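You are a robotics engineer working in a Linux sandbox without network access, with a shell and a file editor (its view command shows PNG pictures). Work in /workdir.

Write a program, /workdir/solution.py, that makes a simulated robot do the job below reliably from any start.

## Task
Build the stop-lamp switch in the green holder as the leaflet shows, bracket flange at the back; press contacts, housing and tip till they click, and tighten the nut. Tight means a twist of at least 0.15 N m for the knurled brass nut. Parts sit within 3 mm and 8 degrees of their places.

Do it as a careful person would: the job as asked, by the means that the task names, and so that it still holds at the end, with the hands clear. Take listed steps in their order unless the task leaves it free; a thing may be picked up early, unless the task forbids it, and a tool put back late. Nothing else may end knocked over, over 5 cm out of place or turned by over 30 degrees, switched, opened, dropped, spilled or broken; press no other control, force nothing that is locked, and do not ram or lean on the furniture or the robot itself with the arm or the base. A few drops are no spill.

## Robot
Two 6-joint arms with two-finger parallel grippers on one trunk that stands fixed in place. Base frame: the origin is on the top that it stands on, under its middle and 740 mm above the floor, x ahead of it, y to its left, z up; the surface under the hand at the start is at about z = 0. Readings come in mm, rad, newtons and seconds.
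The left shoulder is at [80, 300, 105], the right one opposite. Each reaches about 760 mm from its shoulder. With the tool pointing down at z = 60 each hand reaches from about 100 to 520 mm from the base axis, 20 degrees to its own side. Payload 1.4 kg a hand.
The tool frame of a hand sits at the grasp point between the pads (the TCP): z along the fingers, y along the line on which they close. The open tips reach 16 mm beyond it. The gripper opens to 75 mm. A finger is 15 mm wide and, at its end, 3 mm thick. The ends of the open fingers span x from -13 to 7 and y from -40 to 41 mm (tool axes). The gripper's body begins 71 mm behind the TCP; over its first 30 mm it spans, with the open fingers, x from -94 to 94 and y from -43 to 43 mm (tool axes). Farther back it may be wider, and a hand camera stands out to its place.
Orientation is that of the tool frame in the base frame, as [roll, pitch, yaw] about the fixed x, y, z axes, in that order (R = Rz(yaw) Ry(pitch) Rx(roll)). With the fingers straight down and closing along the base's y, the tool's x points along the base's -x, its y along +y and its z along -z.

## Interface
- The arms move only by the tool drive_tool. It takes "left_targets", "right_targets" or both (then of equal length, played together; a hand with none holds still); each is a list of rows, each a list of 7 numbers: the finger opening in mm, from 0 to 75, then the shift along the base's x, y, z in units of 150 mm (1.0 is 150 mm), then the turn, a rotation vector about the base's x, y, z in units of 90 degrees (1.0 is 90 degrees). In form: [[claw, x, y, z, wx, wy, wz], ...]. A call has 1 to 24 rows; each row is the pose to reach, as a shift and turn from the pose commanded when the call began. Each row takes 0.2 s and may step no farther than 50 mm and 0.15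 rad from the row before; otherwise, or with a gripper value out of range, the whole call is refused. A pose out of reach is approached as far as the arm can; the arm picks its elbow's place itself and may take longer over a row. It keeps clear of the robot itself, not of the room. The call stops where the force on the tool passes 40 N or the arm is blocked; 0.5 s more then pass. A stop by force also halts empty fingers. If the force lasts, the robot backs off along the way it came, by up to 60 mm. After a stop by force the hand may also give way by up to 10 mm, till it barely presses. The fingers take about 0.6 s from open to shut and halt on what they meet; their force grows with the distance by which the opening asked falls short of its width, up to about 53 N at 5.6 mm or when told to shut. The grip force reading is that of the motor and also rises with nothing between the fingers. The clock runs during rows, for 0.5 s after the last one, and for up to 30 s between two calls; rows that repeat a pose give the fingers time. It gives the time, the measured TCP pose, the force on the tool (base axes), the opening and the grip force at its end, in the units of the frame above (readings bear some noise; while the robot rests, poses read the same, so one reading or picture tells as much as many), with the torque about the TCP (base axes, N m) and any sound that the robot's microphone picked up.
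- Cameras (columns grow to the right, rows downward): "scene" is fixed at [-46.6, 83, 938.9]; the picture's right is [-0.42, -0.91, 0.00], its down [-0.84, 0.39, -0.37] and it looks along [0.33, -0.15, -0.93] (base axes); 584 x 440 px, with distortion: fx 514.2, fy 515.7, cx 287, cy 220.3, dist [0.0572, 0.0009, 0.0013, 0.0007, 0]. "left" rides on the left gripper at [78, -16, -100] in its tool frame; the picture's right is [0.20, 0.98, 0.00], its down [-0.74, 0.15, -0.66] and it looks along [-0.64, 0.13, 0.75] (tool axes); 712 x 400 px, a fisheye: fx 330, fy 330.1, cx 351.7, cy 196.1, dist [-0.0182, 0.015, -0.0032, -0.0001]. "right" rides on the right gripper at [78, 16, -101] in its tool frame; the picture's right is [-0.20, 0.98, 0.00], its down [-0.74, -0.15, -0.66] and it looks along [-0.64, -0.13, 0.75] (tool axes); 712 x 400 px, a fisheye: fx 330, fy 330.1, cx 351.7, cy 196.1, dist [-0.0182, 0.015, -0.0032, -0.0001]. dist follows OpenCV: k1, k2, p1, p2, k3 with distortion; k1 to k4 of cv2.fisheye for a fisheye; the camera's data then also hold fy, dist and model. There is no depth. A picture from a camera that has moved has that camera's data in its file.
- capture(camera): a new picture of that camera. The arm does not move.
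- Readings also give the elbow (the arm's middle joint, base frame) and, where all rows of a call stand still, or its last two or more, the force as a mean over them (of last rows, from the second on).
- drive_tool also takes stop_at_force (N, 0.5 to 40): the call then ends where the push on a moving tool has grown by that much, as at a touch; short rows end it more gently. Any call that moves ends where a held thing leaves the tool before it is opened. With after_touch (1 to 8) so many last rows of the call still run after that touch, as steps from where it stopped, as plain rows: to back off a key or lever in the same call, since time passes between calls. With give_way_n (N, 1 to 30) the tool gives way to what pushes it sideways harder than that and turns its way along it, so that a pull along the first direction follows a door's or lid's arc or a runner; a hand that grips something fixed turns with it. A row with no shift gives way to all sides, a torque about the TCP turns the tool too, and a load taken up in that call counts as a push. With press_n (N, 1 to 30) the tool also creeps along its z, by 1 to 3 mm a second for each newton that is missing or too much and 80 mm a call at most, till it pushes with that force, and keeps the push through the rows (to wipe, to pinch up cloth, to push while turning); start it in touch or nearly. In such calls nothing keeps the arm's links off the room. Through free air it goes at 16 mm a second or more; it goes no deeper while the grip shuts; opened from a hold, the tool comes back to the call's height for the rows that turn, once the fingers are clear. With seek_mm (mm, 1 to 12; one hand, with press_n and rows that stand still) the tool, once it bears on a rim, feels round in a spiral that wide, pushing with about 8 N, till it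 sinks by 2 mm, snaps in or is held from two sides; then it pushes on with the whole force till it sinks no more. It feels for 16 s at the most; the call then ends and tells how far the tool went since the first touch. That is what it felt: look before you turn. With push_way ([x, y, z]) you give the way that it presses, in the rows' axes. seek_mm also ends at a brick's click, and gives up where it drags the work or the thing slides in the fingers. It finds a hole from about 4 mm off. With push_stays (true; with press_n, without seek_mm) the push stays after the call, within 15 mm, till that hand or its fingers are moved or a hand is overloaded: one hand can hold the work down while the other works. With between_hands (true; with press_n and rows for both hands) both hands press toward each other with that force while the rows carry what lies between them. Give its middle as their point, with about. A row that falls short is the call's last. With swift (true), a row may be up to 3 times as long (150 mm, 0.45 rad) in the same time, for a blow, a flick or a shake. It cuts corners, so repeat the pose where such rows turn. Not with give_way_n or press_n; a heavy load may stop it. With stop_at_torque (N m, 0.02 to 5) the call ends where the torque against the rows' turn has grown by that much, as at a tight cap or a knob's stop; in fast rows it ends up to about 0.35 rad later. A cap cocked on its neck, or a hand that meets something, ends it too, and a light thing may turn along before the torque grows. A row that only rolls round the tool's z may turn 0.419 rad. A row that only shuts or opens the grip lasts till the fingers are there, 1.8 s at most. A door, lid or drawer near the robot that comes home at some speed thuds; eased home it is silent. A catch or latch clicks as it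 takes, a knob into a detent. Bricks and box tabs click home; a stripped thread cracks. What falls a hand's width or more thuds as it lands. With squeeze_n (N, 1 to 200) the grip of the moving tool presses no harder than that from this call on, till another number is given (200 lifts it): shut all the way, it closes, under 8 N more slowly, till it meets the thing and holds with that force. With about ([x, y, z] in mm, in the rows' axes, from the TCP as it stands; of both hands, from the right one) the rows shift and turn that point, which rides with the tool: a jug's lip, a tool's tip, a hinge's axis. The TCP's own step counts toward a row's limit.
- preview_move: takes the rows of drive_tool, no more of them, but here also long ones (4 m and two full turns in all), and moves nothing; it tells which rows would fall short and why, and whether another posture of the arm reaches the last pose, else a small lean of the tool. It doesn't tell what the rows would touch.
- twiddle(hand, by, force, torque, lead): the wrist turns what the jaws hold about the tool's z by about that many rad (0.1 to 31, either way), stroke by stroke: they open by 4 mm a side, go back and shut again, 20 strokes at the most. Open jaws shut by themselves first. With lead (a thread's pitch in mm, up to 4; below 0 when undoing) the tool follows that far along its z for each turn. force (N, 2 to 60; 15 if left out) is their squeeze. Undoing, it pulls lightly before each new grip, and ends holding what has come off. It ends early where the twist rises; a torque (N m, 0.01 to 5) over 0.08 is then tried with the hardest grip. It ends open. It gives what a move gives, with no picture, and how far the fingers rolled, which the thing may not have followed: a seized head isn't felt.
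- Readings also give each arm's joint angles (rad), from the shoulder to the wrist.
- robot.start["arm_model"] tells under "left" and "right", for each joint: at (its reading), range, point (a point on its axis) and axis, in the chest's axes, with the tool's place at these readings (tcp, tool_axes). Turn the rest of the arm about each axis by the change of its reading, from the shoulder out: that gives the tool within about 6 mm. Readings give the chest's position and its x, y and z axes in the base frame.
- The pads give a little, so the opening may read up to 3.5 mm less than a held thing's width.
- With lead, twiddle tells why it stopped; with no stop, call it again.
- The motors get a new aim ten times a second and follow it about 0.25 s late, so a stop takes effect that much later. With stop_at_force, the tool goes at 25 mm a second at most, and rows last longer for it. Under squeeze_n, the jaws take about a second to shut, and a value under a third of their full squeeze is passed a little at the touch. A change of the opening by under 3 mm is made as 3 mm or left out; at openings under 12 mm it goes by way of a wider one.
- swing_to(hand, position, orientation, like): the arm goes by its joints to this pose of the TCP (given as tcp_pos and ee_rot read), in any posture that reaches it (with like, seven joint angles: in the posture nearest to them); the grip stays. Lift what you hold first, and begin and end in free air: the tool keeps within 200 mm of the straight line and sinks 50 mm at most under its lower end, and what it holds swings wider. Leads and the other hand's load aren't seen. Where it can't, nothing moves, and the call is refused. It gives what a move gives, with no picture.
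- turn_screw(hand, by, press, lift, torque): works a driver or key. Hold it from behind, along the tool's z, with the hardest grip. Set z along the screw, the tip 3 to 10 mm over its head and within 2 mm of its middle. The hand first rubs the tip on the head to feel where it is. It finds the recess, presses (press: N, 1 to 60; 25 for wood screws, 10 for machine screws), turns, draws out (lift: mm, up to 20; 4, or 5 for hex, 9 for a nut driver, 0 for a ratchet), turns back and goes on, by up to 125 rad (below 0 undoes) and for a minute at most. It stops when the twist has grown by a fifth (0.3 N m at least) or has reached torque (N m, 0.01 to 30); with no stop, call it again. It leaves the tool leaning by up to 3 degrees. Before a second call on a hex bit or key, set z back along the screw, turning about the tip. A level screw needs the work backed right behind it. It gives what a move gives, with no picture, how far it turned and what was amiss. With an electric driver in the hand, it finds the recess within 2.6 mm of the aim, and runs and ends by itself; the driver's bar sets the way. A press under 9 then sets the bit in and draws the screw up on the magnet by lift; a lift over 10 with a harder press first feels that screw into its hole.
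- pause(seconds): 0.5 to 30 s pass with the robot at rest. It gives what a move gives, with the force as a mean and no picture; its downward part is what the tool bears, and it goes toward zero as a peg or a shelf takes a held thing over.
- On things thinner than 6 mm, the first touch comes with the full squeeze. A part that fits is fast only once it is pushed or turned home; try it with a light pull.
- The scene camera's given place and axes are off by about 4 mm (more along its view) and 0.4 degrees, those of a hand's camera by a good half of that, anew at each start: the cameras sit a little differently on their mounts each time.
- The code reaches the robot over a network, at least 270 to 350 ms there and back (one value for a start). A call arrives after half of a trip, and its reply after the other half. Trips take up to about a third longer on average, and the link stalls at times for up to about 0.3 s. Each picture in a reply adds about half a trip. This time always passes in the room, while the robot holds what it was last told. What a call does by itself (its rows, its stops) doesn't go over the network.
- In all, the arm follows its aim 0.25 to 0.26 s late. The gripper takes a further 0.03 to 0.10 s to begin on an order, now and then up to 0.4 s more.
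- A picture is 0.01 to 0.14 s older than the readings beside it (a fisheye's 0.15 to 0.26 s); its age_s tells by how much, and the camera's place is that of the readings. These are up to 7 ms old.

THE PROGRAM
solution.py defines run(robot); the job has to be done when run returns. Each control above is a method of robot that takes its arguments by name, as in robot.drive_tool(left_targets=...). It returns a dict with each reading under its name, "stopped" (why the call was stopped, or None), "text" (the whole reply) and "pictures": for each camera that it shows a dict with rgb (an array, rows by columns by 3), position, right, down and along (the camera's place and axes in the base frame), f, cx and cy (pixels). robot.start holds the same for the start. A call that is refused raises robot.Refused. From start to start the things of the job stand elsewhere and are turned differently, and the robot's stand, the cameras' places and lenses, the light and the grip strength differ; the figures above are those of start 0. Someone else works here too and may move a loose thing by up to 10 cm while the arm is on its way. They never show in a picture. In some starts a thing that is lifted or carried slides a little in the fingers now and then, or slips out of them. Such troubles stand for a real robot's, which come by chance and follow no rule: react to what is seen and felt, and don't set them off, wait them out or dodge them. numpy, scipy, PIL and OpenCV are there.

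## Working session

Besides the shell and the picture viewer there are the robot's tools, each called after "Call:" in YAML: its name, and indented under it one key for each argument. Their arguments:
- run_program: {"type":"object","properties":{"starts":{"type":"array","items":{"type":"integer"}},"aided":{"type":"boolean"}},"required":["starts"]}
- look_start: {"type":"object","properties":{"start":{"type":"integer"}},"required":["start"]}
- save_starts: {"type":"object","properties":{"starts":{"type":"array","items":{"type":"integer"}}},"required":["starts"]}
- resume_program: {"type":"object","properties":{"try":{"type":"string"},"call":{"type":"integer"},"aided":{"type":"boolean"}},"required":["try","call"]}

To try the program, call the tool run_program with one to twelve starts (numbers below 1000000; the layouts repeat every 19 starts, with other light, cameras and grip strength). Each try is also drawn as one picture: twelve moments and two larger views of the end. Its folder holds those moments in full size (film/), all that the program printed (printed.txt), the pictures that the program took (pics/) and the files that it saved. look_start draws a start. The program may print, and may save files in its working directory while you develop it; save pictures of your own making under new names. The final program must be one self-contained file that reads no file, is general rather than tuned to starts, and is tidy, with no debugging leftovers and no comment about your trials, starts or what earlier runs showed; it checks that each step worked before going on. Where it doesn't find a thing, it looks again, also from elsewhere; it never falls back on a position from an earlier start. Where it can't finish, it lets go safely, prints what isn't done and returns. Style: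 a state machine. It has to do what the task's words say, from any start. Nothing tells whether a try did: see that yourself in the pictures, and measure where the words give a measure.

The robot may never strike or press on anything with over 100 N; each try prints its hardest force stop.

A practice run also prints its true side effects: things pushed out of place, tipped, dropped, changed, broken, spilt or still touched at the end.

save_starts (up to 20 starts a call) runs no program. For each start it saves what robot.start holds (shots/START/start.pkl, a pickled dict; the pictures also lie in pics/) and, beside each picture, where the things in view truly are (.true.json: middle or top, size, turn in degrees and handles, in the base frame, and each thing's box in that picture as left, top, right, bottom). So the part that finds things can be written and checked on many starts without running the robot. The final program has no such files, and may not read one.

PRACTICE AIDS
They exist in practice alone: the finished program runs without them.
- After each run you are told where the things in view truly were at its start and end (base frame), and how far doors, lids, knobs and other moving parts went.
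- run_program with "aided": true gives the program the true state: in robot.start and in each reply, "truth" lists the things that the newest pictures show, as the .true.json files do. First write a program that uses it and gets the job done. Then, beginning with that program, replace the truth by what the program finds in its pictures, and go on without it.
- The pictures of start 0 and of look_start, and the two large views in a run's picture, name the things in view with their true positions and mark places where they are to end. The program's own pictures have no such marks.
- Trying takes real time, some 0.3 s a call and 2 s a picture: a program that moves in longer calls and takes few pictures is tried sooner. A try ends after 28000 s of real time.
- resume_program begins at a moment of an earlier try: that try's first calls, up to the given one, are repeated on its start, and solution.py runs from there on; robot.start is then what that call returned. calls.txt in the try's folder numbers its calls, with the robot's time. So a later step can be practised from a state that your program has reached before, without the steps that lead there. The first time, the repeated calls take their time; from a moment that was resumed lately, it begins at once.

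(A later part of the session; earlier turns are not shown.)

```bash
cd /workdir && cat src/e_bench.py; cat src/c_models.py
```

```text
# ---------------------------------------------------------------------------- the bench

class Floor:
    """Where the cameras have seen bare table, and how high whatever covers the rest may be."""

    CELL = 4
    CORNER = np.array([-120, -640])

    def __init__(self):
        self.free = np.zeros((210, 320), bool)
        self.cells = np.dstack([*np.indices(self.free.shape)]) * self.CELL + self.CORNER
        self.heights = np.zeros(self.free.shape, np.float32)

    def carve(self, view):
        points = np.dstack([self.cells, np.zeros(self.free.shape)])
        pixels = view.project(points)
        rays = unit(points - view.eye)
        bare = sample(cv2.erode(view.tint("table"), np.ones((3, 3))), pixels) > 0.6
        self.free |= bare & view.shows(pixels) & (rays[..., 2] < -0.45) & (rays @ view.pose[:3, 2] > 0.3)

    def outline(self, shape, place, grow):
        """The cells under a shape."""
        mask = np.zeros(self.free.shape, np.uint8)
        for corners in shape.corners:
            hull = cv2.convexHull(np.float32(carry(place, corners)[:, :2] - self.CORNER)[:, ::-1] / self.CELL)
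            cv2.fillConvexPoly(mask, hull.round().astype(np.int32), 1)
        return cv2.distanceTransform(1 - mask, cv2.DIST_L2, 3) <= grow / self.CELL

    def explain(self, shape, place):
        top = min(60, carry(place, np.vstack(shape.corners))[:, 2].max())
        self.free |= self.outline(shape, place, 7 + 0.25 * top)

    def update(self, behind):
        """Large covered patches are the leaflets, leaning back from x = behind on, or the wall."""
        covered = cv2.morphologyEx(np.uint8(~self.free), cv2.MORPH_OPEN, np.ones((3, 3), np.uint8))
        large = cv2.morphologyEx(covered, cv2.MORPH_OPEN, np.ones((15, 15), np.uint8)) > 0
        large = (cv2.dilate(np.uint8(large), np.ones((7, 7), np.uint8)) & covered) > 0
        leaning = large & (self.cells[..., 0] > behind)
        run = np.zeros(self.free.shape)
        for row in range(1, len(run)):
            run[row] = (run[row - 1] + self.CELL) * leaning[row]
        beside = cv2.dilate(np.uint8(self.free & (self.cells[..., 0] > 170)), np.ones((131, 1), np.uint8))
        wall = np.roll(np.cumsum(beside, axis=1) == 0, 5, axis=1) & (self.cells[..., 1] < -440)
        wall[:, :5] = True
        self.small = (covered > 0) & ~large
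        self.heights = np.where(wall, 600, np.maximum(run * 1.45, 36 * self.small).clip(0, 270))
        self.beyond = cv2.erode(np.uint8(large), np.ones((7, 7), np.uint8)) > 0
        self.levels = np.r_[5:45:10, 50:300:15]
        self.gaps = np.array([cv2.distanceTransform(np.uint8(self.heights < level), cv2.DIST_L2, 5)
                              for level in self.levels]) * self.CELL - self.CELL / 2

    def cell(self, points):
        row, column = ((np.asarray(points)[..., :2] - self.CORNER) / self.CELL).round().astype(int).T
        return row.clip(0, self.free.shape[0] - 1), column.clip(0, self.free.shape[1] - 1)

    def distance(self, points):
        """About how far the points are from the things that no model explains."""
        aside = self.gaps[(slice(None), *self.cell(points))]
        above = points[:, 2] - self.levels[:, None] - 5
        return np.where(aside > 0, np.hypot(aside, above.clip(0)), above).min(axis=0)


class Bench:
    """The two arms, all that is known to stand on the table, and safe ways between it."""

    def __init__(self, robot):
        self.robot = robot
        self.right, self.left = Arm(robot, "right"), Arm(robot, "left")
        self.floor = Floor()
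        self.things = {"mast": (MAST, pose())}
        for arm in (self.right, self.left):
            self.things[arm.side + " foot"] = (FOOT, pose([*arm.base[:2], 0]))
        self.held, self.shunned, self.ruled_out = {}, [], []
        self.ceiling = 55

    @property
    def holder(self):
        return self.things["holder"][1]

    def other(self, arm):
        return self.left if arm is self.right else self.right

    def put(self, name, shape, place):
        self.things[name] = (shape, place)

    def loads(self):
        return [(self.held[arm.side][0], arm.tool @ self.held[arm.side][1])
                for arm in (self.right, self.left) if arm.side in self.held]

    def look(self, arm):
        view = arm.look()
        view.other_hands = self.other(arm).solids()
        return view

    def look_from_above(self):
        view = View(self.robot.capture(camera="scene")["pictures"]["scene"])
        view.other_hands = self.right.solids() + self.left.solids()
        return view

    def support(self, point):
        """The height of the fixtures' top, or of the table, under a point."""
        top, foot = np.array([[point[0], point[1], 40.0]]), np.array([point[0], point[1], 0.0])
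        shares = [shape.first_hits(carry(inverse(place), top), carry(inverse(place), foot), 0)[0]
                  for shape, place in self.fixtures()]
        return 40 * (1 - min([1] + shares))

    def fixtures(self):
        return [self.things[name] for name in ("holder", "rack", "stand") if name in self.things]

    def near(self, point, radius, skip=()):
        """The things that come within about a radius of a point."""
        found = []
        for name, (shape, place) in self.things.items():
            local = (point - place[:3, 3]) @ place[:3, :3]
            if name not in skip and norm(local - local.clip(shape.low, shape.high)) < radius:
                found.append((shape, place))
        return found

    def distance(self, points, skip=(), limit=60):
        """The least distance of some points from the known things."""
        middle = points.mean(axis=0)
        radius = np.linalg.norm(points - middle, axis=1).max()
        return min([limit] + [shape.distance(carry(inverse(place), points)).min()
                              for shape, place in self.near(middle, radius + limit, skip)])

    def room(self, points, skip=(), limit=60):
        """The least distance of some points from all that stands on the table."""
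        return min(self.distance(points, skip, limit), self.floor.distance(points).min())

    def finger_gap(self, tool, opening, skip=(), things=None):
        """How far the fingers keep from the table and the known things, finely measured."""
        fingers = [tool @ place for place in finger_places(opening)]
        points = np.vstack([carry(place, FINGER_SKIN) for place in fingers])
        least = min(8, points[:, 2].min()) if things is None else 8
        for shape, place in self.near(tool[:3, 3], 75 + opening / 2, skip) if things is None else things:
            local = carry(inverse(place), points)
            local = local[((local > shape.low - 8) & (local < shape.high + 8)).all(axis=1)]
            apart = shape.distance(local).min() if len(local) else 8
            if apart < least + 3 and shape not in (MAST, FOOT):
                skin = shape.skin(2)
                skin = skin[((skin > local.min(axis=0) - 8) & (skin < local.max(axis=0) + 8)).all(axis=1)] if len(local) else skin
                apart = min([apart] + [FINGER.distance(carry(inverse(finger) @ place, skin)).min(initial=8) for finger in fingers])
            least = min(least, apart)
        return float(least)

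    def body_gap(self, arm, joints, skip=()):
        """How far the palm, the camera and the links keep from the table, the things and the upper arm."""
        palm, balls = carry(arm.true.forward(joints)[0], arm.palm.skin(18)), arm.balls(joints)
        links = np.array([self.floor.distance(balls[3:]), MAST.distance(balls[3:])]) - BALL_RADII[3:]
        own = cdist(palm, balls[:5]) - BALL_RADII[:5] - 6
        return float(min(palm[:, 2].min(), self.room(palm, skip), links.min(), own.min()))

    def arm_gap(self, arm, joints, other_joints=None):
        """How far one arm keeps from the other, less the distance that the robot itself wants."""
        other = self.other(arm)
        postures = [(arm, joints), (other, other.joints if other_joints is None else other_joints)]
        balls = [a.balls(q) for a, q in postures]
        solids = [a.solids(a.true.forward(q)[0]) for a, q in postures]
        hands = [np.vstack([carry(place, shape.skin(18)) for shape, place in hand]) for hand in solids]
        gaps = [(cdist(*balls) - BALL_RADII - BALL_RADII[:, None]).min()]
        gaps += [(cdist(hand, centres) - BALL_RADII).min() for hand, centres in zip(hands, balls[::-1])]
        if np.linalg.norm(hands[0] - solids[1][-1][1][:3, 3], axis=1).min() < 220:
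            gaps += [shape.distance(carry(inverse(place), hands[0])).min() for shape, place in solids[1]]
        return float(min(gaps)) - 12

    def clearance(self, arm, joints, other_joints=None):
        """How far an arm in a posture, with its load, keeps from everything."""
        tool = arm.true.forward(joints)[0]
        solids = arm.solids(tool, max(arm.opening, arm.grip))[:2]
        if arm.side in self.held:
            shape, seat = self.held[arm.side]
            solids.append((shape, tool @ seat))
        points = np.vstack([carry(place, shape.skin(7)) for shape, place in solids])
        return min(points[:, 2].min() - self.ceiling, self.room(points), self.body_gap(arm, joints),
                   self.arm_gap(arm, joints, other_joints))

    def raised(self, arm, joints, rise, inward=0):
        """A posture with the hand higher and nearer the arm's base, leaning if it has to."""
        tool = arm.true.forward(joints)[0]
        radial = unit((tool[:3, 3] - arm.base) * [1, 1, 0])
        for lean in np.arange(0, 60, 4) * DEG:
            aim = nudged(tool, np.r_[rise * Z - inward * radial, np.cross(radial, Z) * lean])
            result = arm.true.solve(aim, joints)
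            if arm.true.room(result) > 0.02:
                return result
        return None

    def path_clear(self, arm, waypoints, margin):
        """Whether the way keeps the margin; near its ends, as much of it as they have."""
        postures = [waypoints[0]]
        for a, b in zip(waypoints, waypoints[1:]):
            count = int(np.abs((b - a) * [450, 400, 350, 250, 200, 130]).max() / 14) + 1
            postures += [a + (b - a) * (i + 1) / count for i in range(count)]
        ends = [self.clearance(arm, joints) for joints in (postures[0], postures[-1])]
        count = len(postures) - 1
        for index in sorted(range(1, count), key=lambda i: -(i & -i)):
            needed = min(margin, ends[0] + 2 * index - 3, ends[1] + 2 * (count - index) - 3)
            if self.clearance(arm, postures[index]) < needed:
                return False
        return True

    def route(self, arm, goal, margin=14, start=None):
        """Joint waypoints from where the arm is to a posture, over and round the things."""
        start = arm.joints if start is None else start
        if self.path_clear(arm, [start, goal], margin):
            return [goal]
        heights = [arm.true.forward(joints)[0][2, 3] for joints in (start, goal)]
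        for inward, level in itertools.product((0, 60, 130), (70, 85, 100, 130, 165, 210)):
            vias = []
            for joints, height in zip((start, goal), heights):
                top = self.raised(arm, joints, max(level - height, 0))
                radius = norm((arm.true.forward(joints)[0][:3, 3] - arm.base)[:2])
                pull = min(inward, radius - 200)
                vias.append([top, self.raised(arm, top, 0, pull)] if pull > 0 and top is not None else [top])
            path = vias[0] + vias[1][::-1] + [goal]
            if all(joints is not None for joints in path) and self.path_clear(arm, [start] + path, margin):
                return path
        return None

    def go(self, arm, goal, margin=14):
        """Takes an arm to a posture, after the other arm has made room if it must."""
        path = None if self.arm_gap(arm, goal) < 5 else self.route(arm, goal, margin)
        other = self.other(arm)
        if path is None and np.abs(other.joints - self.parking(other)).max() > 0.15:
            aside = self.route(other, self.parking(other), 8) or self.route(other, self.parking(other), 2)
            if aside is not None:
                other.travel(aside)
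                path = self.route(arm, goal, margin)
        if path is None and self.arm_gap(arm, goal) >= 0:
            path = self.route(arm, goal, 4)
        if path is not None:
            arm.travel(path)
        return path is not None

    def parking(self, arm):
        point = arm.base * [1, 1, 0] + [190, 70 * (arm is self.left), 125]
        return arm.reach(pose(point, arm.attitude(point, 0)))

    def outlook(self, arm, target, distance, spin=0.0, tilt=0.0, lean=0.0, sight=(0, -0.25, 1)):
        """A posture, free once the other arm is parked, in which the camera sees a point in a given direction."""
        for farther in (0, 20, 45, 80):
            for extra in np.arange(0, 50, 4) * DEG:
                rotation = arm.attitude(target, spin, lean + extra, tilt)
                eye = target - (distance + farther) * rotation @ arm.mount[:3, :3] @ unit(sight)
                joints = arm.reach(pose(eye - rotation @ arm.mount[:3, 3], rotation))
                if joints is not None:
                    if self.clearance(arm, joints, self.parking(self.other(arm))) > 16:
                        return joints
                    break
        return None


# ---------------------------------------------------------------------------- the hands

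MIRROR = np.diag([1.0, -1, 1, 1])
TIP = 16.0


def finger_shape():
    """The finger on the tool's +y side, shut."""
    def inner(x, z):
        return np.array([x, -0.3 + 0.047 * (TIP - z), z])

    front = [inner(6, z) for z in (TIP, -10.4, -46)]
    outer = [p + Y * thick for p, thick in zip(front, (3.25, 6.5, 19.4))]
    back = [inner(-4.4, TIP), inner(-22.9, -2), inner(-55.6, -40)]
    waist, root = inner(-30.1, -10.4), [inner(6, -56), inner(-75, -56)]
    shape = Shape(1.5).path(outer).path(back).line(front[0], front[2])
    shape.line(outer[0], front[0]).line(front[0], back[0])
    shape.solid(front[:2] + outer[:2] + back[:2] + [waist, back[0] + 3 * Y, back[1] + 4 * Y, waist + 5 * Y])
    return shape.solid([front[1], outer[1], waist, waist + 5 * Y] + root + [p + 22 * Y for p in root])


def palm_shape(side):
    """The gripper's body with the wrist, and the camera on its arm."""
    y = 16 * side
    shape = Shape(12).box(96, 108, -71, -56, at=(-32, 0)).box(110, 100, -101, -71, at=(-39, 0))
    shape.cone(76, 76, -150, -101, at=(-44, 0)).box(34, 36, -122, -86, at=(80, y))
    return shape.solid([(x, y + dy, z + dz) for x, z in ((-10, -135), (70, -122))
                        for dy in (-12, 12) for dz in (-14, 6)])


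FINGER = finger_shape()
FINGER_SKIN = np.vstack([FINGER.skin(2)[FINGER.skin(2)[:, 2] > -4], FINGER.skin(6)])
FINGER_OUTLINE = Shape(0.3).path([(6, 0, 0), (6, 0, TIP), (-4.4, 0, TIP), (-22.9, 0, -2)]).points
CARRIAGE = Shape(20).box(100, 140, -101, -52, at=(-40, 0))
BALL_RADII = np.array([50, 42, 42, 42, 50, 70, 66, 50, 45, 45, 45, 48, 46, 48, 42])


def finger_places(opening):
    return [pose(Y * opening / 2), MIRROR @ pose(Y * opening / 2)]


# ---------------------------------------------------------------------------- fixtures

def holder_shape():
    shape = Shape(1.6).box(63.4, 89.3, 0.5, 8, "grey").box(40, 47.9, 8, 23, "green")
    shape.rim(16.75, 28.7, 23).rim(8.25, 36.2, 8, (-25.8, 0))
    for x, y in itertools.product((-22, 22), (-36, 36)):
        shape.cone(7.5, 7.5, 8, 10.9, "grey", (x, y), rims=(1,))
    return shape


def rack_shape():
    return Shape(2).box(43.7, 118.4, 0.3, 5, "grey").box(28, 110.8, 5, 21.4, "grey")


def stand_shape():
    shape = Shape(1.8).box(43.9, 120, 0.3, 4.9, "grey").box(21.9, 18, 4.9, 28, "grey", (1.1, 31.6))
    shape.cone(10.6, 10.6, 28, 33.4, "grey", (0, 31.6)).cone(16.5, 16.5, 4.9, 17, "dark", (0, -32.3))
    return shape.cone(9.4, 9.4, 17, 21.8, "dark", (0, -32.3), rims=(1,))


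HOLDER, RACK, STAND = holder_shape(), rack_shape(), stand_shape()
MAST = Shape(10).cone(106, 106, 0, 58).cone(96, 96, 58, 140).cone(56, 56, 140, 700)
FOOT = Shape(10).box(76, 204, 0, 12).cone(100, 100, 12, 110)


# ---------------------------------------------------------------------------- parts

def base_shape():
    shape = Shape(1.2).box(14, 25.9, 0, 12, "white", rims=(0,)).box(28.1, 34, 12, 14, "white")
    shape.box(24.2, 30.1, 14, 18.2, "white", rims=(1,)).cone(5.3, 5.3, 18.2, 26, "white", rims=(0,))
    shape.cone(5.3, 3, 26, 28, "white", rims=())
    return shape.rim(9.4, 4.5, 18.2, (0, 9)).rim(9.4, 4.5, 18.2, (0, -9))


def contact_shape():
    side = [(4.9, 28), (4.9, 16.2), (3.05, 16.2), (3.05, 0)]
    shape = Shape(0.8).sheet(side + [(-x, z) for x, z in side[::-1]] + side[:1], 1)
    shape.sheet([(1.5 * np.cos(a), 23.7 + 1.5 * np.sin(a)) for a in np.linspace(0, 2 * np.pi, 11)], 1)
    for half, low, high in ((4.9, 16.2, 28), (3.05, 0, 16.2)):
        shape.solid(list(itertools.product((-half, half), (-0.5, 0.5), (low, high))), "yellow")
    return shape


def spring_shape():
    return Shape(0.8).cone(8.2, 8.2, 0.2, 13.7, "dark")


def slider_shape():
    return Shape(1).box(15, 15, 0, 15.9, "yellow").ring(7.1, 15.9).ring(9.6, 0).rim(15, 15, 5.5).rim(15, 15, 8.9)


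def plunger_shape():
    shape = Shape(1).cone(4.4, 4.4, 0, 6.5, "dark", rims=(0,)).cone(10.8, 10.8, 6.5, 8.2, "dark")
    return shape.cone(5.5, 5.5, 8.2, 39.5, "dark", rims=()).cone(5.5, 3.6, 39.5, 41, "dark", rims=(1,))


def housing_shape():
    shape = Shape(1.3).box(28.2, 34.1, 0, 34.9, "blue").cone(11.6, 11.6, 34.9, 49.5, "grey", rims=(0,))
    shape.cone(11.6, 9.75, 49.5, 51, "grey", rims=(1,)).ring(5.9, 51).rim(24.6, 30.5, 0)
    for y in (-14.9, 14.9):
        shape.box(16.2, 2, 34.9, 36.6, "blue", (0, y), rims=(1,))
    return shape


def bracket_shape():
    """The origin lies under the hole; the flange hangs down on the +x side."""
    profile = [(-14, 0), (-14, 2), (18, 2), (18, -20.1), (16, -20.1), (16, 0), (-14, 0)]
    shape = Shape(1.2).ring(12, 2)
    for y in (-13, 13):
        shape.path([(x, y, z) for x, z in profile])
    for x, z in profile[:5]:
        shape.line((x, -13, z), (x, 13, z))
    shape.solid(list(itertools.product((-14, 18), (-13, 13), (0, 2))), "yellow")
    return shape.solid(list(itertools.product((16, 18), (-13, 13), (-20.1, 2))), "yellow")


def washer_shape():
    return Shape(1.2).cone(23.8, 23.8, 0, 2, "grey").ring(12.5, 2)


def nut_shape():
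    return Shape(1.2).cone(23.9, 23.9, 0, 8.8, "yellow").ring(11.7, 8.8)


def tip_shape():
    shape = Shape(1).cone(13.2, 13.2, 0, 10.5, "red", rims=(0,)).ring(6, 0)
    return shape.cone(13.2, 11.2, 10.5, 11.6, "red", rims=(1,))


class Grip:
    """A pose of the tool in a part's frame, and the part's width between the fingers."""

    def __init__(self, place, width, cost=0.0):
        self.pose, self.width, self.cost = place, width, cost

    def near(self, other):
        return (norm(carry(self.pose, TIP * Z) - carry(other.pose, TIP * Z)) < 3
                and angle_between(self.pose[:3, 2], other.pose[:3, 2]) < 7 * DEG)


def pinch(axis, point, pitch, depth):
    """The pose of a tool that closes along an axis, with its tips some depth beyond a point."""
    along = turn(axis * pitch) @ (-Y if axis is Z else -Z)
    axes = np.c_[np.cross(axis, along), axis, along]
    return pose(point + (depth - TIP) * along - 0.8 * axes[:, 0], axes)


def skim(axis, point, pitch, up, thickness):
    """A pinch on a flat thing, with the fingers' lowest corner down on the surface that it lies on."""
    tool = pinch(axis, point, pitch, 0)
    outline = carry(tool, FINGER_OUTLINE)
    heights = outline @ up - (outline @ up).min()
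    middle = outline[heights < thickness].mean(axis=0)
    return shifted(tool, point - middle + up * (heights[heights < thickness].mean() + 0.1 - thickness / 2))


class Kind:
    """A kind of thing: its shape, colour and symmetry, how it can lie and how it can be held.

    A pinch is a closing axis, the width along it and the points, best first, to close on.
    A thin thing has a direction and its thickness in that direction.
    """

    def __init__(self, shape, tint, fold, centre, pinches=(), flips=False, thin=None):
        self.shape, self.tint, self.fold, self.flips = shape, tint, fold, flips
        self.centre = np.array(centre, float)
        self.corners = np.vstack(shape.corners)
        self.size = 2 * np.linalg.norm(self.corners - self.centre, axis=1).max()
        self.rests = [rest for rest in self.find_rests() if self.steadiness(rest) > (1 if shape.sheets else 0.09)]
        pitches = np.arange(-24, 24) * 7.5 * DEG
        self.grips = [Grip(pinch(axis, point, pitch, depth), width, 0.4 * rank + cost + 2 * (axis is Z))
                      for axis, width, points in pinches for rank, point in enumerate(points)
                      for depth, cost in ((4.5, 0), (2.5, 0.4), (0.9, 1.5)) for pitch in pitches]
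        if thin is not None:
            across, thickness = thin
            self.grips += [Grip(skim(axis, point, pitch, up, thickness), width, 1.4 + 0.4 * rank)
                           for axis, width, points in pinches for rank, point in enumerate(points)
                           for up in (across, -across) for pitch in pitches
                           if pinch(axis, point, pitch, 0)[:3, 2] @ up < (-0.85 if thickness < 3 else -0.6)]

    def variants(self, place):
        """The poses that are the same as this one to the eye."""
        if self.fold == 0 and abs(place[2, 2]) < 0.9:
            level = place[:3, :3].T @ np.cross(Z, place[:3, 2])
            return [place @ spun(Z, heading(level)) @ twin for twin in self.twins(2)]
        return [place @ twin for twin in self.twins(24)]

    def twins(self, steps=1):
        """The turns that leave the thing looking the same; a round one has as many as asked."""
        count = self.fold or steps
        turns = [spun(Z, 2 * np.pi * index / count) for index in range(count)]
        over = pose(self.centre) @ spun(X, np.pi) @ pose(-self.centre)
        return turns + [over @ t for t in turns] * self.flips

    def find_rests(self):
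        """Poses on the plane z = 0 that the thing keeps, the most upright first."""
        hull = ConvexHull(self.corners).equations
        depths = -(hull[:, :3] @ self.centre + hull[:, 3])
        downs = []
        for plane, depth in sorted(zip(hull, depths), key=lambda pair: pair[0][2]):
            foot = self.centre + depth * plane[:3]
            stable = (hull[:, :3] @ foot + hull[:, 3]).max() < 0.01
            alike = [twin[:3, :3] @ plane[:3] for twin in self.twins(64)]
            if stable and all(angle_between(a, b) > 9 * DEG for a in alike for b, _ in downs):
                downs.append((plane[:3], depth))
        rests = []
        for down, depth in downs:
            rotation = turn_onto(down, -Z) if down[2] < 0.999 else turn(X * np.pi)
            rests.append(pose(depth * Z - rotation @ self.centre, rotation))
        return rests

    def steadiness(self, rest):
        """The tilt that a resting thing takes without falling over; a round one may roll."""
        corners = carry(rest, self.corners)
        feet = corners[corners[:, 2] < 0.25][:, :2]
        if self.fold == 0 and abs(rest[2, 2]) < 0.5:
            return np.ptp(feet, axis=0).max() / self.size
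        margin = cv2.pointPolygonTest(cv2.convexHull(np.float32(feet)), (0.0, 0.0), True)
        return margin / carry(rest, self.centre)[2]

    def tilts(self, rest):
        """Poses, standing on an edge, from which the thing falls back into a rest."""
        corners, height = carry(rest, self.corners), carry(rest, self.centre)[2]
        feet, across = corners[corners[:, 2] < 0.25], heading(rest[:3, np.abs(rest[2, :3]).argmin()])
        poses = []
        for way in (turn(Z * (across + quarter * np.pi / 2)) @ X for quarter in range(4)):
            most = min(50 * DEG, np.arctan2((feet @ way).max(), height) - 13 * DEG)
            for angle in [16 * DEG] * int(most > 25 * DEG) + [most] * int(most > 8 * DEG):
                tilted = spun(np.cross(Z, way), angle) @ rest
                poses.append(shifted(tilted, -carry(tilted, self.corners)[:, 2].min() * Z))
        return poses

    def play(self, place, tilt):
        """How far a resting thing may be tilted and turned from a pose; a sheet stands only in a slot."""
        if self.shape.sheets and place[2, 2] > 0.9:
            return [min(tilt, 0.01)] * 2 + [0.01]
        return [tilt, tilt, 0.15 if self.fold else 0.002 + 0.13 * norm(place[:2, 2])]

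    def yaws(self, rest):
        """The turns about the vertical that make a rest look different."""
        period = 2 * np.pi
        if abs(rest[2, 2]) > 0.99:
            period = period / self.fold if self.fold else 0.1
        elif self.flips:
            period = np.pi
        return np.arange(0, period - 0.01, 10 * DEG)


def on_axis(*heights):
    return [height * Z for height in heights]


BRACKET_POINTS = [(20.3, 0, -2.5), (17, 0, -2), (19, 0, 1), (15, 0, 1), (9, 0, 1), (17, 0, -12)]
KINDS = {
    "base": Kind(base_shape(), "white", 2, (0, 0, 13), [(X, 28.1, on_axis(17.5, 13)), (Y, 34, on_axis(17.5, 13))]),
    "contact": Kind(contact_shape(), "yellow", 2, (0, 0, 16.2), [(X, 9.8, on_axis(24.5)), (Z, 28, on_axis(14))], thin=(Y, 1)),
    "spring": Kind(spring_shape(), "dark", 0, (0, 0, 6.95), [(X, 8.2, on_axis(10, 7)), (Z, 13.5, on_axis(7))], flips=True),
    "slider": Kind(slider_shape(), "yellow", 4, (0, 0, 8), [(X, 15, on_axis(11, 8)), (Z, 15.9, on_axis(8))]),
    "plunger": Kind(plunger_shape(), "dark", 0, (0, 0, 20), [(X, 5.5, on_axis(31, 25))], thin=(Y, 5.5)),
    "housing": Kind(housing_shape(), "blue", 2, (0, 0, 22), [(X, 28.2, on_axis(25)), (Y, 34.1, on_axis(25))]),
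    "bracket": Kind(bracket_shape(), "yellow", 1, (8.3, 0, -3.4),
                    [(Y, 26, BRACKET_POINTS), (-Y, 26, BRACKET_POINTS), (X, 32, [(2, 8, 1), (2, -8, 1)])]),
    "washer": Kind(washer_shape(), "grey", 0, (0, 0, 1), [(X, 23.8, on_axis(1))], flips=True, thin=(Z, 2)),
    "nut": Kind(nut_shape(), "yellow", 0, (0, 0, 4.4), [(X, 23.9, on_axis(6, 4.4)), (Z, 8.8, on_axis(4.4))], flips=True),
    "tip": Kind(tip_shape(), "red", 0, (0, 0, 6), [(X, 13.2, on_axis(7.5, 6)), (Z, 11.6, on_axis(5.8))]),
    "rack": Kind(RACK, "grey", 2, (0, 0, 10)),
    "stand": Kind(STAND, "grey", 1, (0, 0, 5))}
```

```bash
cd /workdir && cat lg; cat dev.py | head -120; cat exp/devtail.py; grep -n "TROUBLE\|STOPPED" runs/025_start34/log.txt | cut -c1-170
```

```text
#!/bin/bash
# lg RUN [start]: log of a run
cat /workdir/runs/$1_start${2:-*}/log.txt | cut -c1-${W:-330}
import glob,pickle,json,sys,time
for f in sorted(glob.glob('/workdir/src/*.py'))+['/workdir/exp/devtail.py']: exec(compile(open(f).read(),f,'exec'))
from tools import grid
Dev.logname='/dev/stdout';Dev.snaps=False
def note(*a): print(*a)
def truth(n):
    T={}
    for f in glob.glob(f'/workdir/shots/{n%19}/pics/*.true.json'):
        for t in json.load(open(f))['things']: T[t['name'].split()[-1] if 'switch plunger' not in t['name'] else 'x']=t
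    return T
def trace(*a): pass
def traces(path):
    f=open(path,'rb');L=[]
    while True:
        try: L.append(pickle.load(f))
        except EOFError: return L
def plot(series,w=1200,h=190,step=5):
    im=np.full((h,w,3),255,np.uint8);lo=min(np.min(s) for s,_ in series);hi=max(np.max(s) for s,_ in series)
    Y=lambda v:h-6-(v-lo)/(hi-lo+1e-9)*(h-12)
    for g in np.arange(np.ceil(lo/step)*step,hi,step): cv2.line(im,(0,int(Y(g))),(w,int(Y(g))),(200,200,200) if g else (120,120,120),1)
    for s,c in series:
        P=np.int32(np.c_[np.linspace(6,w-6,len(s)),Y(np.array(s))]*8);cv2.polylines(im,[P],False,c,1,cv2.LINE_AA,3)
        for p in P: cv2.circle(im,tuple(map(int,p)),14,c,-1,cv2.LINE_AA,3)
    im[-1]=0;return im
def bundle(make, p0, obs, free_pose=(0.6,0.01), it=6, reaches=(3,2.5,2,1.6,1.6,1.6), sd=1.0):
    """obs: list of (views, place, others); fits params of make(params)->Shape (same point count not needed)."""
    p=np.array(p0,float); places=[o[1] for o in obs]
    for reach in reaches:
        S=make(p); rows=[];rhs=[];n=len(p);N=n+6*len(obs)
        D=[]
        for k in range(n):
            q=p.copy();q[k]+=0.01;D.append(make(q))
        ag=[]
        for j,(views,_,others) in enumerate(obs):
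            T=places[j]
            for v in views:
                eye=carry(inverse(T),v.eye);P,Tn=S.edges(eye)
                dP=[]
                for Sk in D:
                    Pk=Sk.edges(eye)[0]
                    if len(Pk)!=len(P): Pk=Pk[cKDTree(Pk).query(P)[1]];dd=(Pk-P)/0.01;dd[np.linalg.norm(dd,axis=1)>2]=0
                    else: dd=(Pk-P)/0.01
                    dP.append(dd)
                keep=~S.hides(P,eye)&v.shows(v.project(carry(T,P)))&~v.hidden(carry(T,P),others)
                if keep.sum()<4: continue
                w,off,wt,sl,cl=edge_terms(v,T,P[keep],Tn[keep],reach)
                R=np.zeros((len(w),N))
                for k in range(n): R[:,k]=((dP[k][keep]@T[:3,:3].T)*sl).sum(1)
                R[:,n+6*j:n+6*j+6]=np.c_[sl,np.cross(w-T[:3,3],sl)]
                s=np.sqrt(wt)/0.6;rows.append(R*s[:,None]);rhs.append(off*s);ag.append(np.mean(cl*(np.abs(off)<.8)))
        A=np.vstack(rows);b=np.concatenate(rhs);H=A.T@A;g=A.T@b
        H[:n,:n]+=np.eye(n)/sd**2;g[:n]-=(p-p0)/sd**2
        for j in range(len(obs)):
            F=free_pose if isinstance(free_pose,np.ndarray) else stiffness(*free_pose);s=slice(n+6*j,n+6*j+6);H[s,s]+=F;g[s]-=F@gap(places[j],obs[j][1])
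        x=np.linalg.solve(H,g);p=p+x[:n];places=[nudged(T,x[n+6*j:n+6*j+6]) for j,T in enumerate(places)]
    print('params',p.round(2),'\n    sd',np.sqrt(np.diag(np.linalg.inv(H))[:n]).round(2),'agree %.2f'%np.mean(ag))
    return p,places
class Stub:
    start=None; Refused=Exception
def fingers_on(v,fing,c,half,size=450):
    im=overlay(v,[],c,half*v.scale_at(c),size)[:size].copy(); sc=size/(2*half*v.scale_at(c)); o=v.project(c)-half*v.scale_at(c)
    for s,T in fing:
        for u in (v.project(carry(T,s.points))-o)*sc: cv2.circle(im,(int(u[0]*8),int(u[1]*8)),9,(0,255,255),-1,cv2.LINE_AA,3)
    return im
from PIL import Image
def pic(path):
    d=json.load(open(path.replace('.png','.json'))); d['rgb']=np.array(Image.open(path).convert('RGB')); return View(d)
def assembled(job,name):
    """marks all steps before name as done"""
    while job.step.name!=name:
        job.bench.put(job.step.name,job.step.kind.shape,job.seat()); job.done.append(job.todo.pop(0).name)
    job.bench.shunned=[];job.bench.ruled_out=[]
    return job


# ---- development tail (not part of the final program)
import pickle, os, sys, time, io, traceback
np.set_printoptions(precision=2, suppress=True, linewidth=200)
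_log = None
class Dev: moves = []; calls = 0; n = 0; state = ""; job = None; stop = None; ck = 0; snaps = True; truth = None
def note(*a):
    global _log
    if _log is None: _log = open(Dev.logname if hasattr(Dev, "logname") else "log.txt", "a")
    if Dev.moves: m, Dev.moves = Dev.moves, []; note("moves", " ".join(m))
    _log.write(f"[{Dev.calls}] " + " ".join(str(x) for x in a) + "\n"); _log.flush()
def moved(place, part, force):
    Dev.moves.append("%.0f:%.1f,%.1f,%.1f" % (place[2, 3], *(part[:3, 3] - place[:3, 3])) + ("(%.0fN)" % force[2] if abs(force[2]) > 3 else ""))
def show(g): return "(" + " ".join("%.1f" % v for v in g[:3]) + " | " + " ".join("%.1f" % v for v in g[3:] / DEG) + ")"
def show_pose(bench, p):
    q = inverse(bench.holder) @ p
    return "<%.1f %.1f %.1f t%.0f y%.0f>" % (*q[:3, 3], np.arccos(np.clip(q[2, 2], -1, 1)) / DEG, heading(q[:3, 0]) / DEG)
def show_hold(bench, h):
    t = h.tool
    return "{%s %s c%.1f lean%.0f cl%.0f w%.0f o%.0f d%.1f tip%s}" % (h.arm.side, show_pose(bench, h.place), h.cost, np.arccos(min(1, -t[2, 2])) / DEG, heading(t[:3, 1]) / DEG, h.grip.width, h.opening, h.drop, carry(h.grip.pose, TIP * Z).round(1))
def overlay(view, things, centre, half, size=300, others=()):
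    sc = size / (2 * half); c = view.project(centre); x0, y0 = c - half
    M = np.array([[sc, 0, -x0 * sc], [0, sc, -y0 * sc]])
    o = cv2.warpAffine(view.rgb[..., ::-1], M, (size, size), flags=cv2.INTER_CUBIC); raw = o.copy()
    for s, t in things:
        p, _ = view.seen_edges(s, t, others)
        for u in view.project(carry(t, p)) @ M[:, :2].T + M[:, 2]: cv2.circle(o, (int(u[0] * 8), int(u[1] * 8)), 7, (0, 0, 255), -1, cv2.LINE_AA, 3)
    return np.vstack([raw, o])
def view_data(v):
    return dict(rgb=v.rgb, f=v.focal[0], fy=v.focal[1], cx=v.middle[0], cy=v.middle[1], dist=v.dist, model="fisheye" if v.fisheye else "x",
                position=v.pose[:3, 3], right=v.pose[:3, 0], down=v.pose[:3, 1], along=v.pose[:3, 2])
def snap(job, views, things):
    if not Dev.snaps: return
    os.makedirs("snap", exist_ok=True); shape, place = things[0]
    c = carry(place, np.vstack(shape.corners)); mid = (c.min(0) + c.max(0)) / 2; r = max(14, 0.75 * norm(np.ptp(c, axis=0)))
    others = [t for t in job.bench.near(mid, 90) if t[0] is not shape or norm(t[1][:3, 3] - place[:3, 3]) > 8]
    name = "snap/%04d_%s_%s" % (Dev.calls, job.step.name.replace(" ", ""), Dev.state)
    cv2.imwrite(name + ".jpg", np.hstack([overlay(v, things, mid, r * v.scale_at(mid), others=others) for v in views]), [1, 90])
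    dump(dict(views=views, things=dict(job.bench.things), part=things[0], held=dict(job.bench.held)), name + ".pkl")
def _registry():
    g = globals(); reg = {}
    for k, v in list(g.items()):
        if isinstance(v, Shape) or (isinstance(v, type) and v.__module__ == Shape.__module__): reg[k] = v
    for k, K in KINDS.items():
        reg["kind " + k] = K; reg.setdefault("shape " + k, K.shape)
    for s in STEPS: reg["step " + s.name] = s
    return reg
class _P(pickle.Pickler):
    def __init__(s, f, arms=True): super().__init__(f); s.ids = {id(v): k for k, v in reversed(_registry().items())}; s.arms = arms
    def persistent_id(s, o):
        if isinstance(o, Proxy): return "robot"
        if isinstance(o, Arm) and not s.arms: return "none"
        if isinstance(o, View): return ("view", view_data(o), {k: v for k, v in o.__dict__.items() if k not in ("tints", "rgb", "blind")})
        return s.ids.get(id(o))
class _U(pickle.Unpickler):
    def persistent_load(s, k):
        if k == "robot": return s.robot
        if k == "none": return None
        if isinstance(k, tuple):
            v = View(k[1]); v.__dict__.update(k[2]); return v
        return s.reg[k]
def dump(o, path, arms=False):
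    with open(path, "wb") as f: _P(f, arms).dump(o)
def load(path, robot=None):
    u = _U(open(path, "rb")); u.robot = robot; u.reg = _registry(); return u.load()
def trace(arm, batch):
    with open("trace.pkl", "ab") as f: pickle.dump(dict(call=Dev.calls, side=arm.side, state=Dev.state, before=arm.command, batch=np.array(batch), read=arm.read, way=arm.way, reply={k: v for k, v in arm.reply.items() if k != "pictures"}), f)
def _setstate(s, d):
    for k, v in (d[1] if isinstance(d, tuple) else d).items(): setattr(s, k, v)
Hold.__setstate__ = _setstate; Site.tips_to = None
class Done(BaseException): pass
def checkpoint(job, state):
    Dev.state = state.__name__; Dev.job = job
    name = job.todo[0].name.replace(" ", "") if job.todo else "end"
    if Dev.state in ("find", "insert", "recover", "give_up", "park", "survey", "put_down", "tighten", "audit", "let_fall"): note("==", Dev.state, name, "t=%.0f cpu=%.0f mem=%.0f" % (job.bench.right.reply["t"], time.process_time(), __import__("resource").getrusage(0).ru_maxrss / 1024))
    if Dev.snaps and Dev.state not in ("run_down", "tick_off", "next_part", "release"):
        os.makedirs("ck", exist_ok=True)
        dump(dict(job=job, state=Dev.state, calls=Dev.calls), "ck/%04d_%s_%s.pkl" % (Dev.calls, name, Dev.state), True)
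    if Dev.stop and Dev.stop(name, Dev.state): raise Done()
class Proxy:
    def __init__(s, robot): s.r, s.start, s.Refused = robot, robot.start, robot.Refused
    def __getattr__(s, k):
        f = getattr(s.r, k)
        def call(**kw):
            Dev.calls += 1
            r = f(**kw)
            if r.get("stopped"): note("STOPPED", k, r["stopped"])
            extra = {a: b for a, b in r.items() if not a.startswith(("left_", "right_", "chest", "right joints", "left joints")) and a not in ("t", "text", "pictures", "stopped", "truth", "taken", "stops so far")}
            if extra: note("EXTRA", k, extra)
            return r
        return call
def run(robot):
    cfg = {}; os.makedirs("ck", exist_ok=True)
    exec(open("/workdir/exp/cfg.py").read(), globals(), cfg)
    Dev.stop = cfg.get("stop"); p = Proxy(robot)
    try:
        if "arm_model" not in robot.start or robot.start["t"] > 0:
            d = load(cfg["resume"], p); job = d["job"]; Dev.calls = d["calls"]
            if "hook" in cfg: cfg["hook"](job)
            for a in (job.bench.right, job.bench.left): a.__dict__.setdefault("sounds", "")
            job.run(getattr(job, cfg.get("state") or d["state"]))
        else:
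            job = Job(p)
            if "patch" in cfg: cfg["patch"](job)
            job.run()
    except Done: pass
    except Exception:
        note(traceback.format_exc()); print(traceback.format_exc()[-900:])
54:[112] TROUBLE take it isn't where it was
108:[204] TROUBLE find it is nowhere to be seen
246:[432] TROUBLE insert it jams at the entry
260:[458] TROUBLE insert it stops short of its seat
471:[826] TROUBLE take the fingers can't get down beside it
517:[904] TROUBLE find it is nowhere to be seen
576:[981] TROUBLE find it is nowhere to be seen
```

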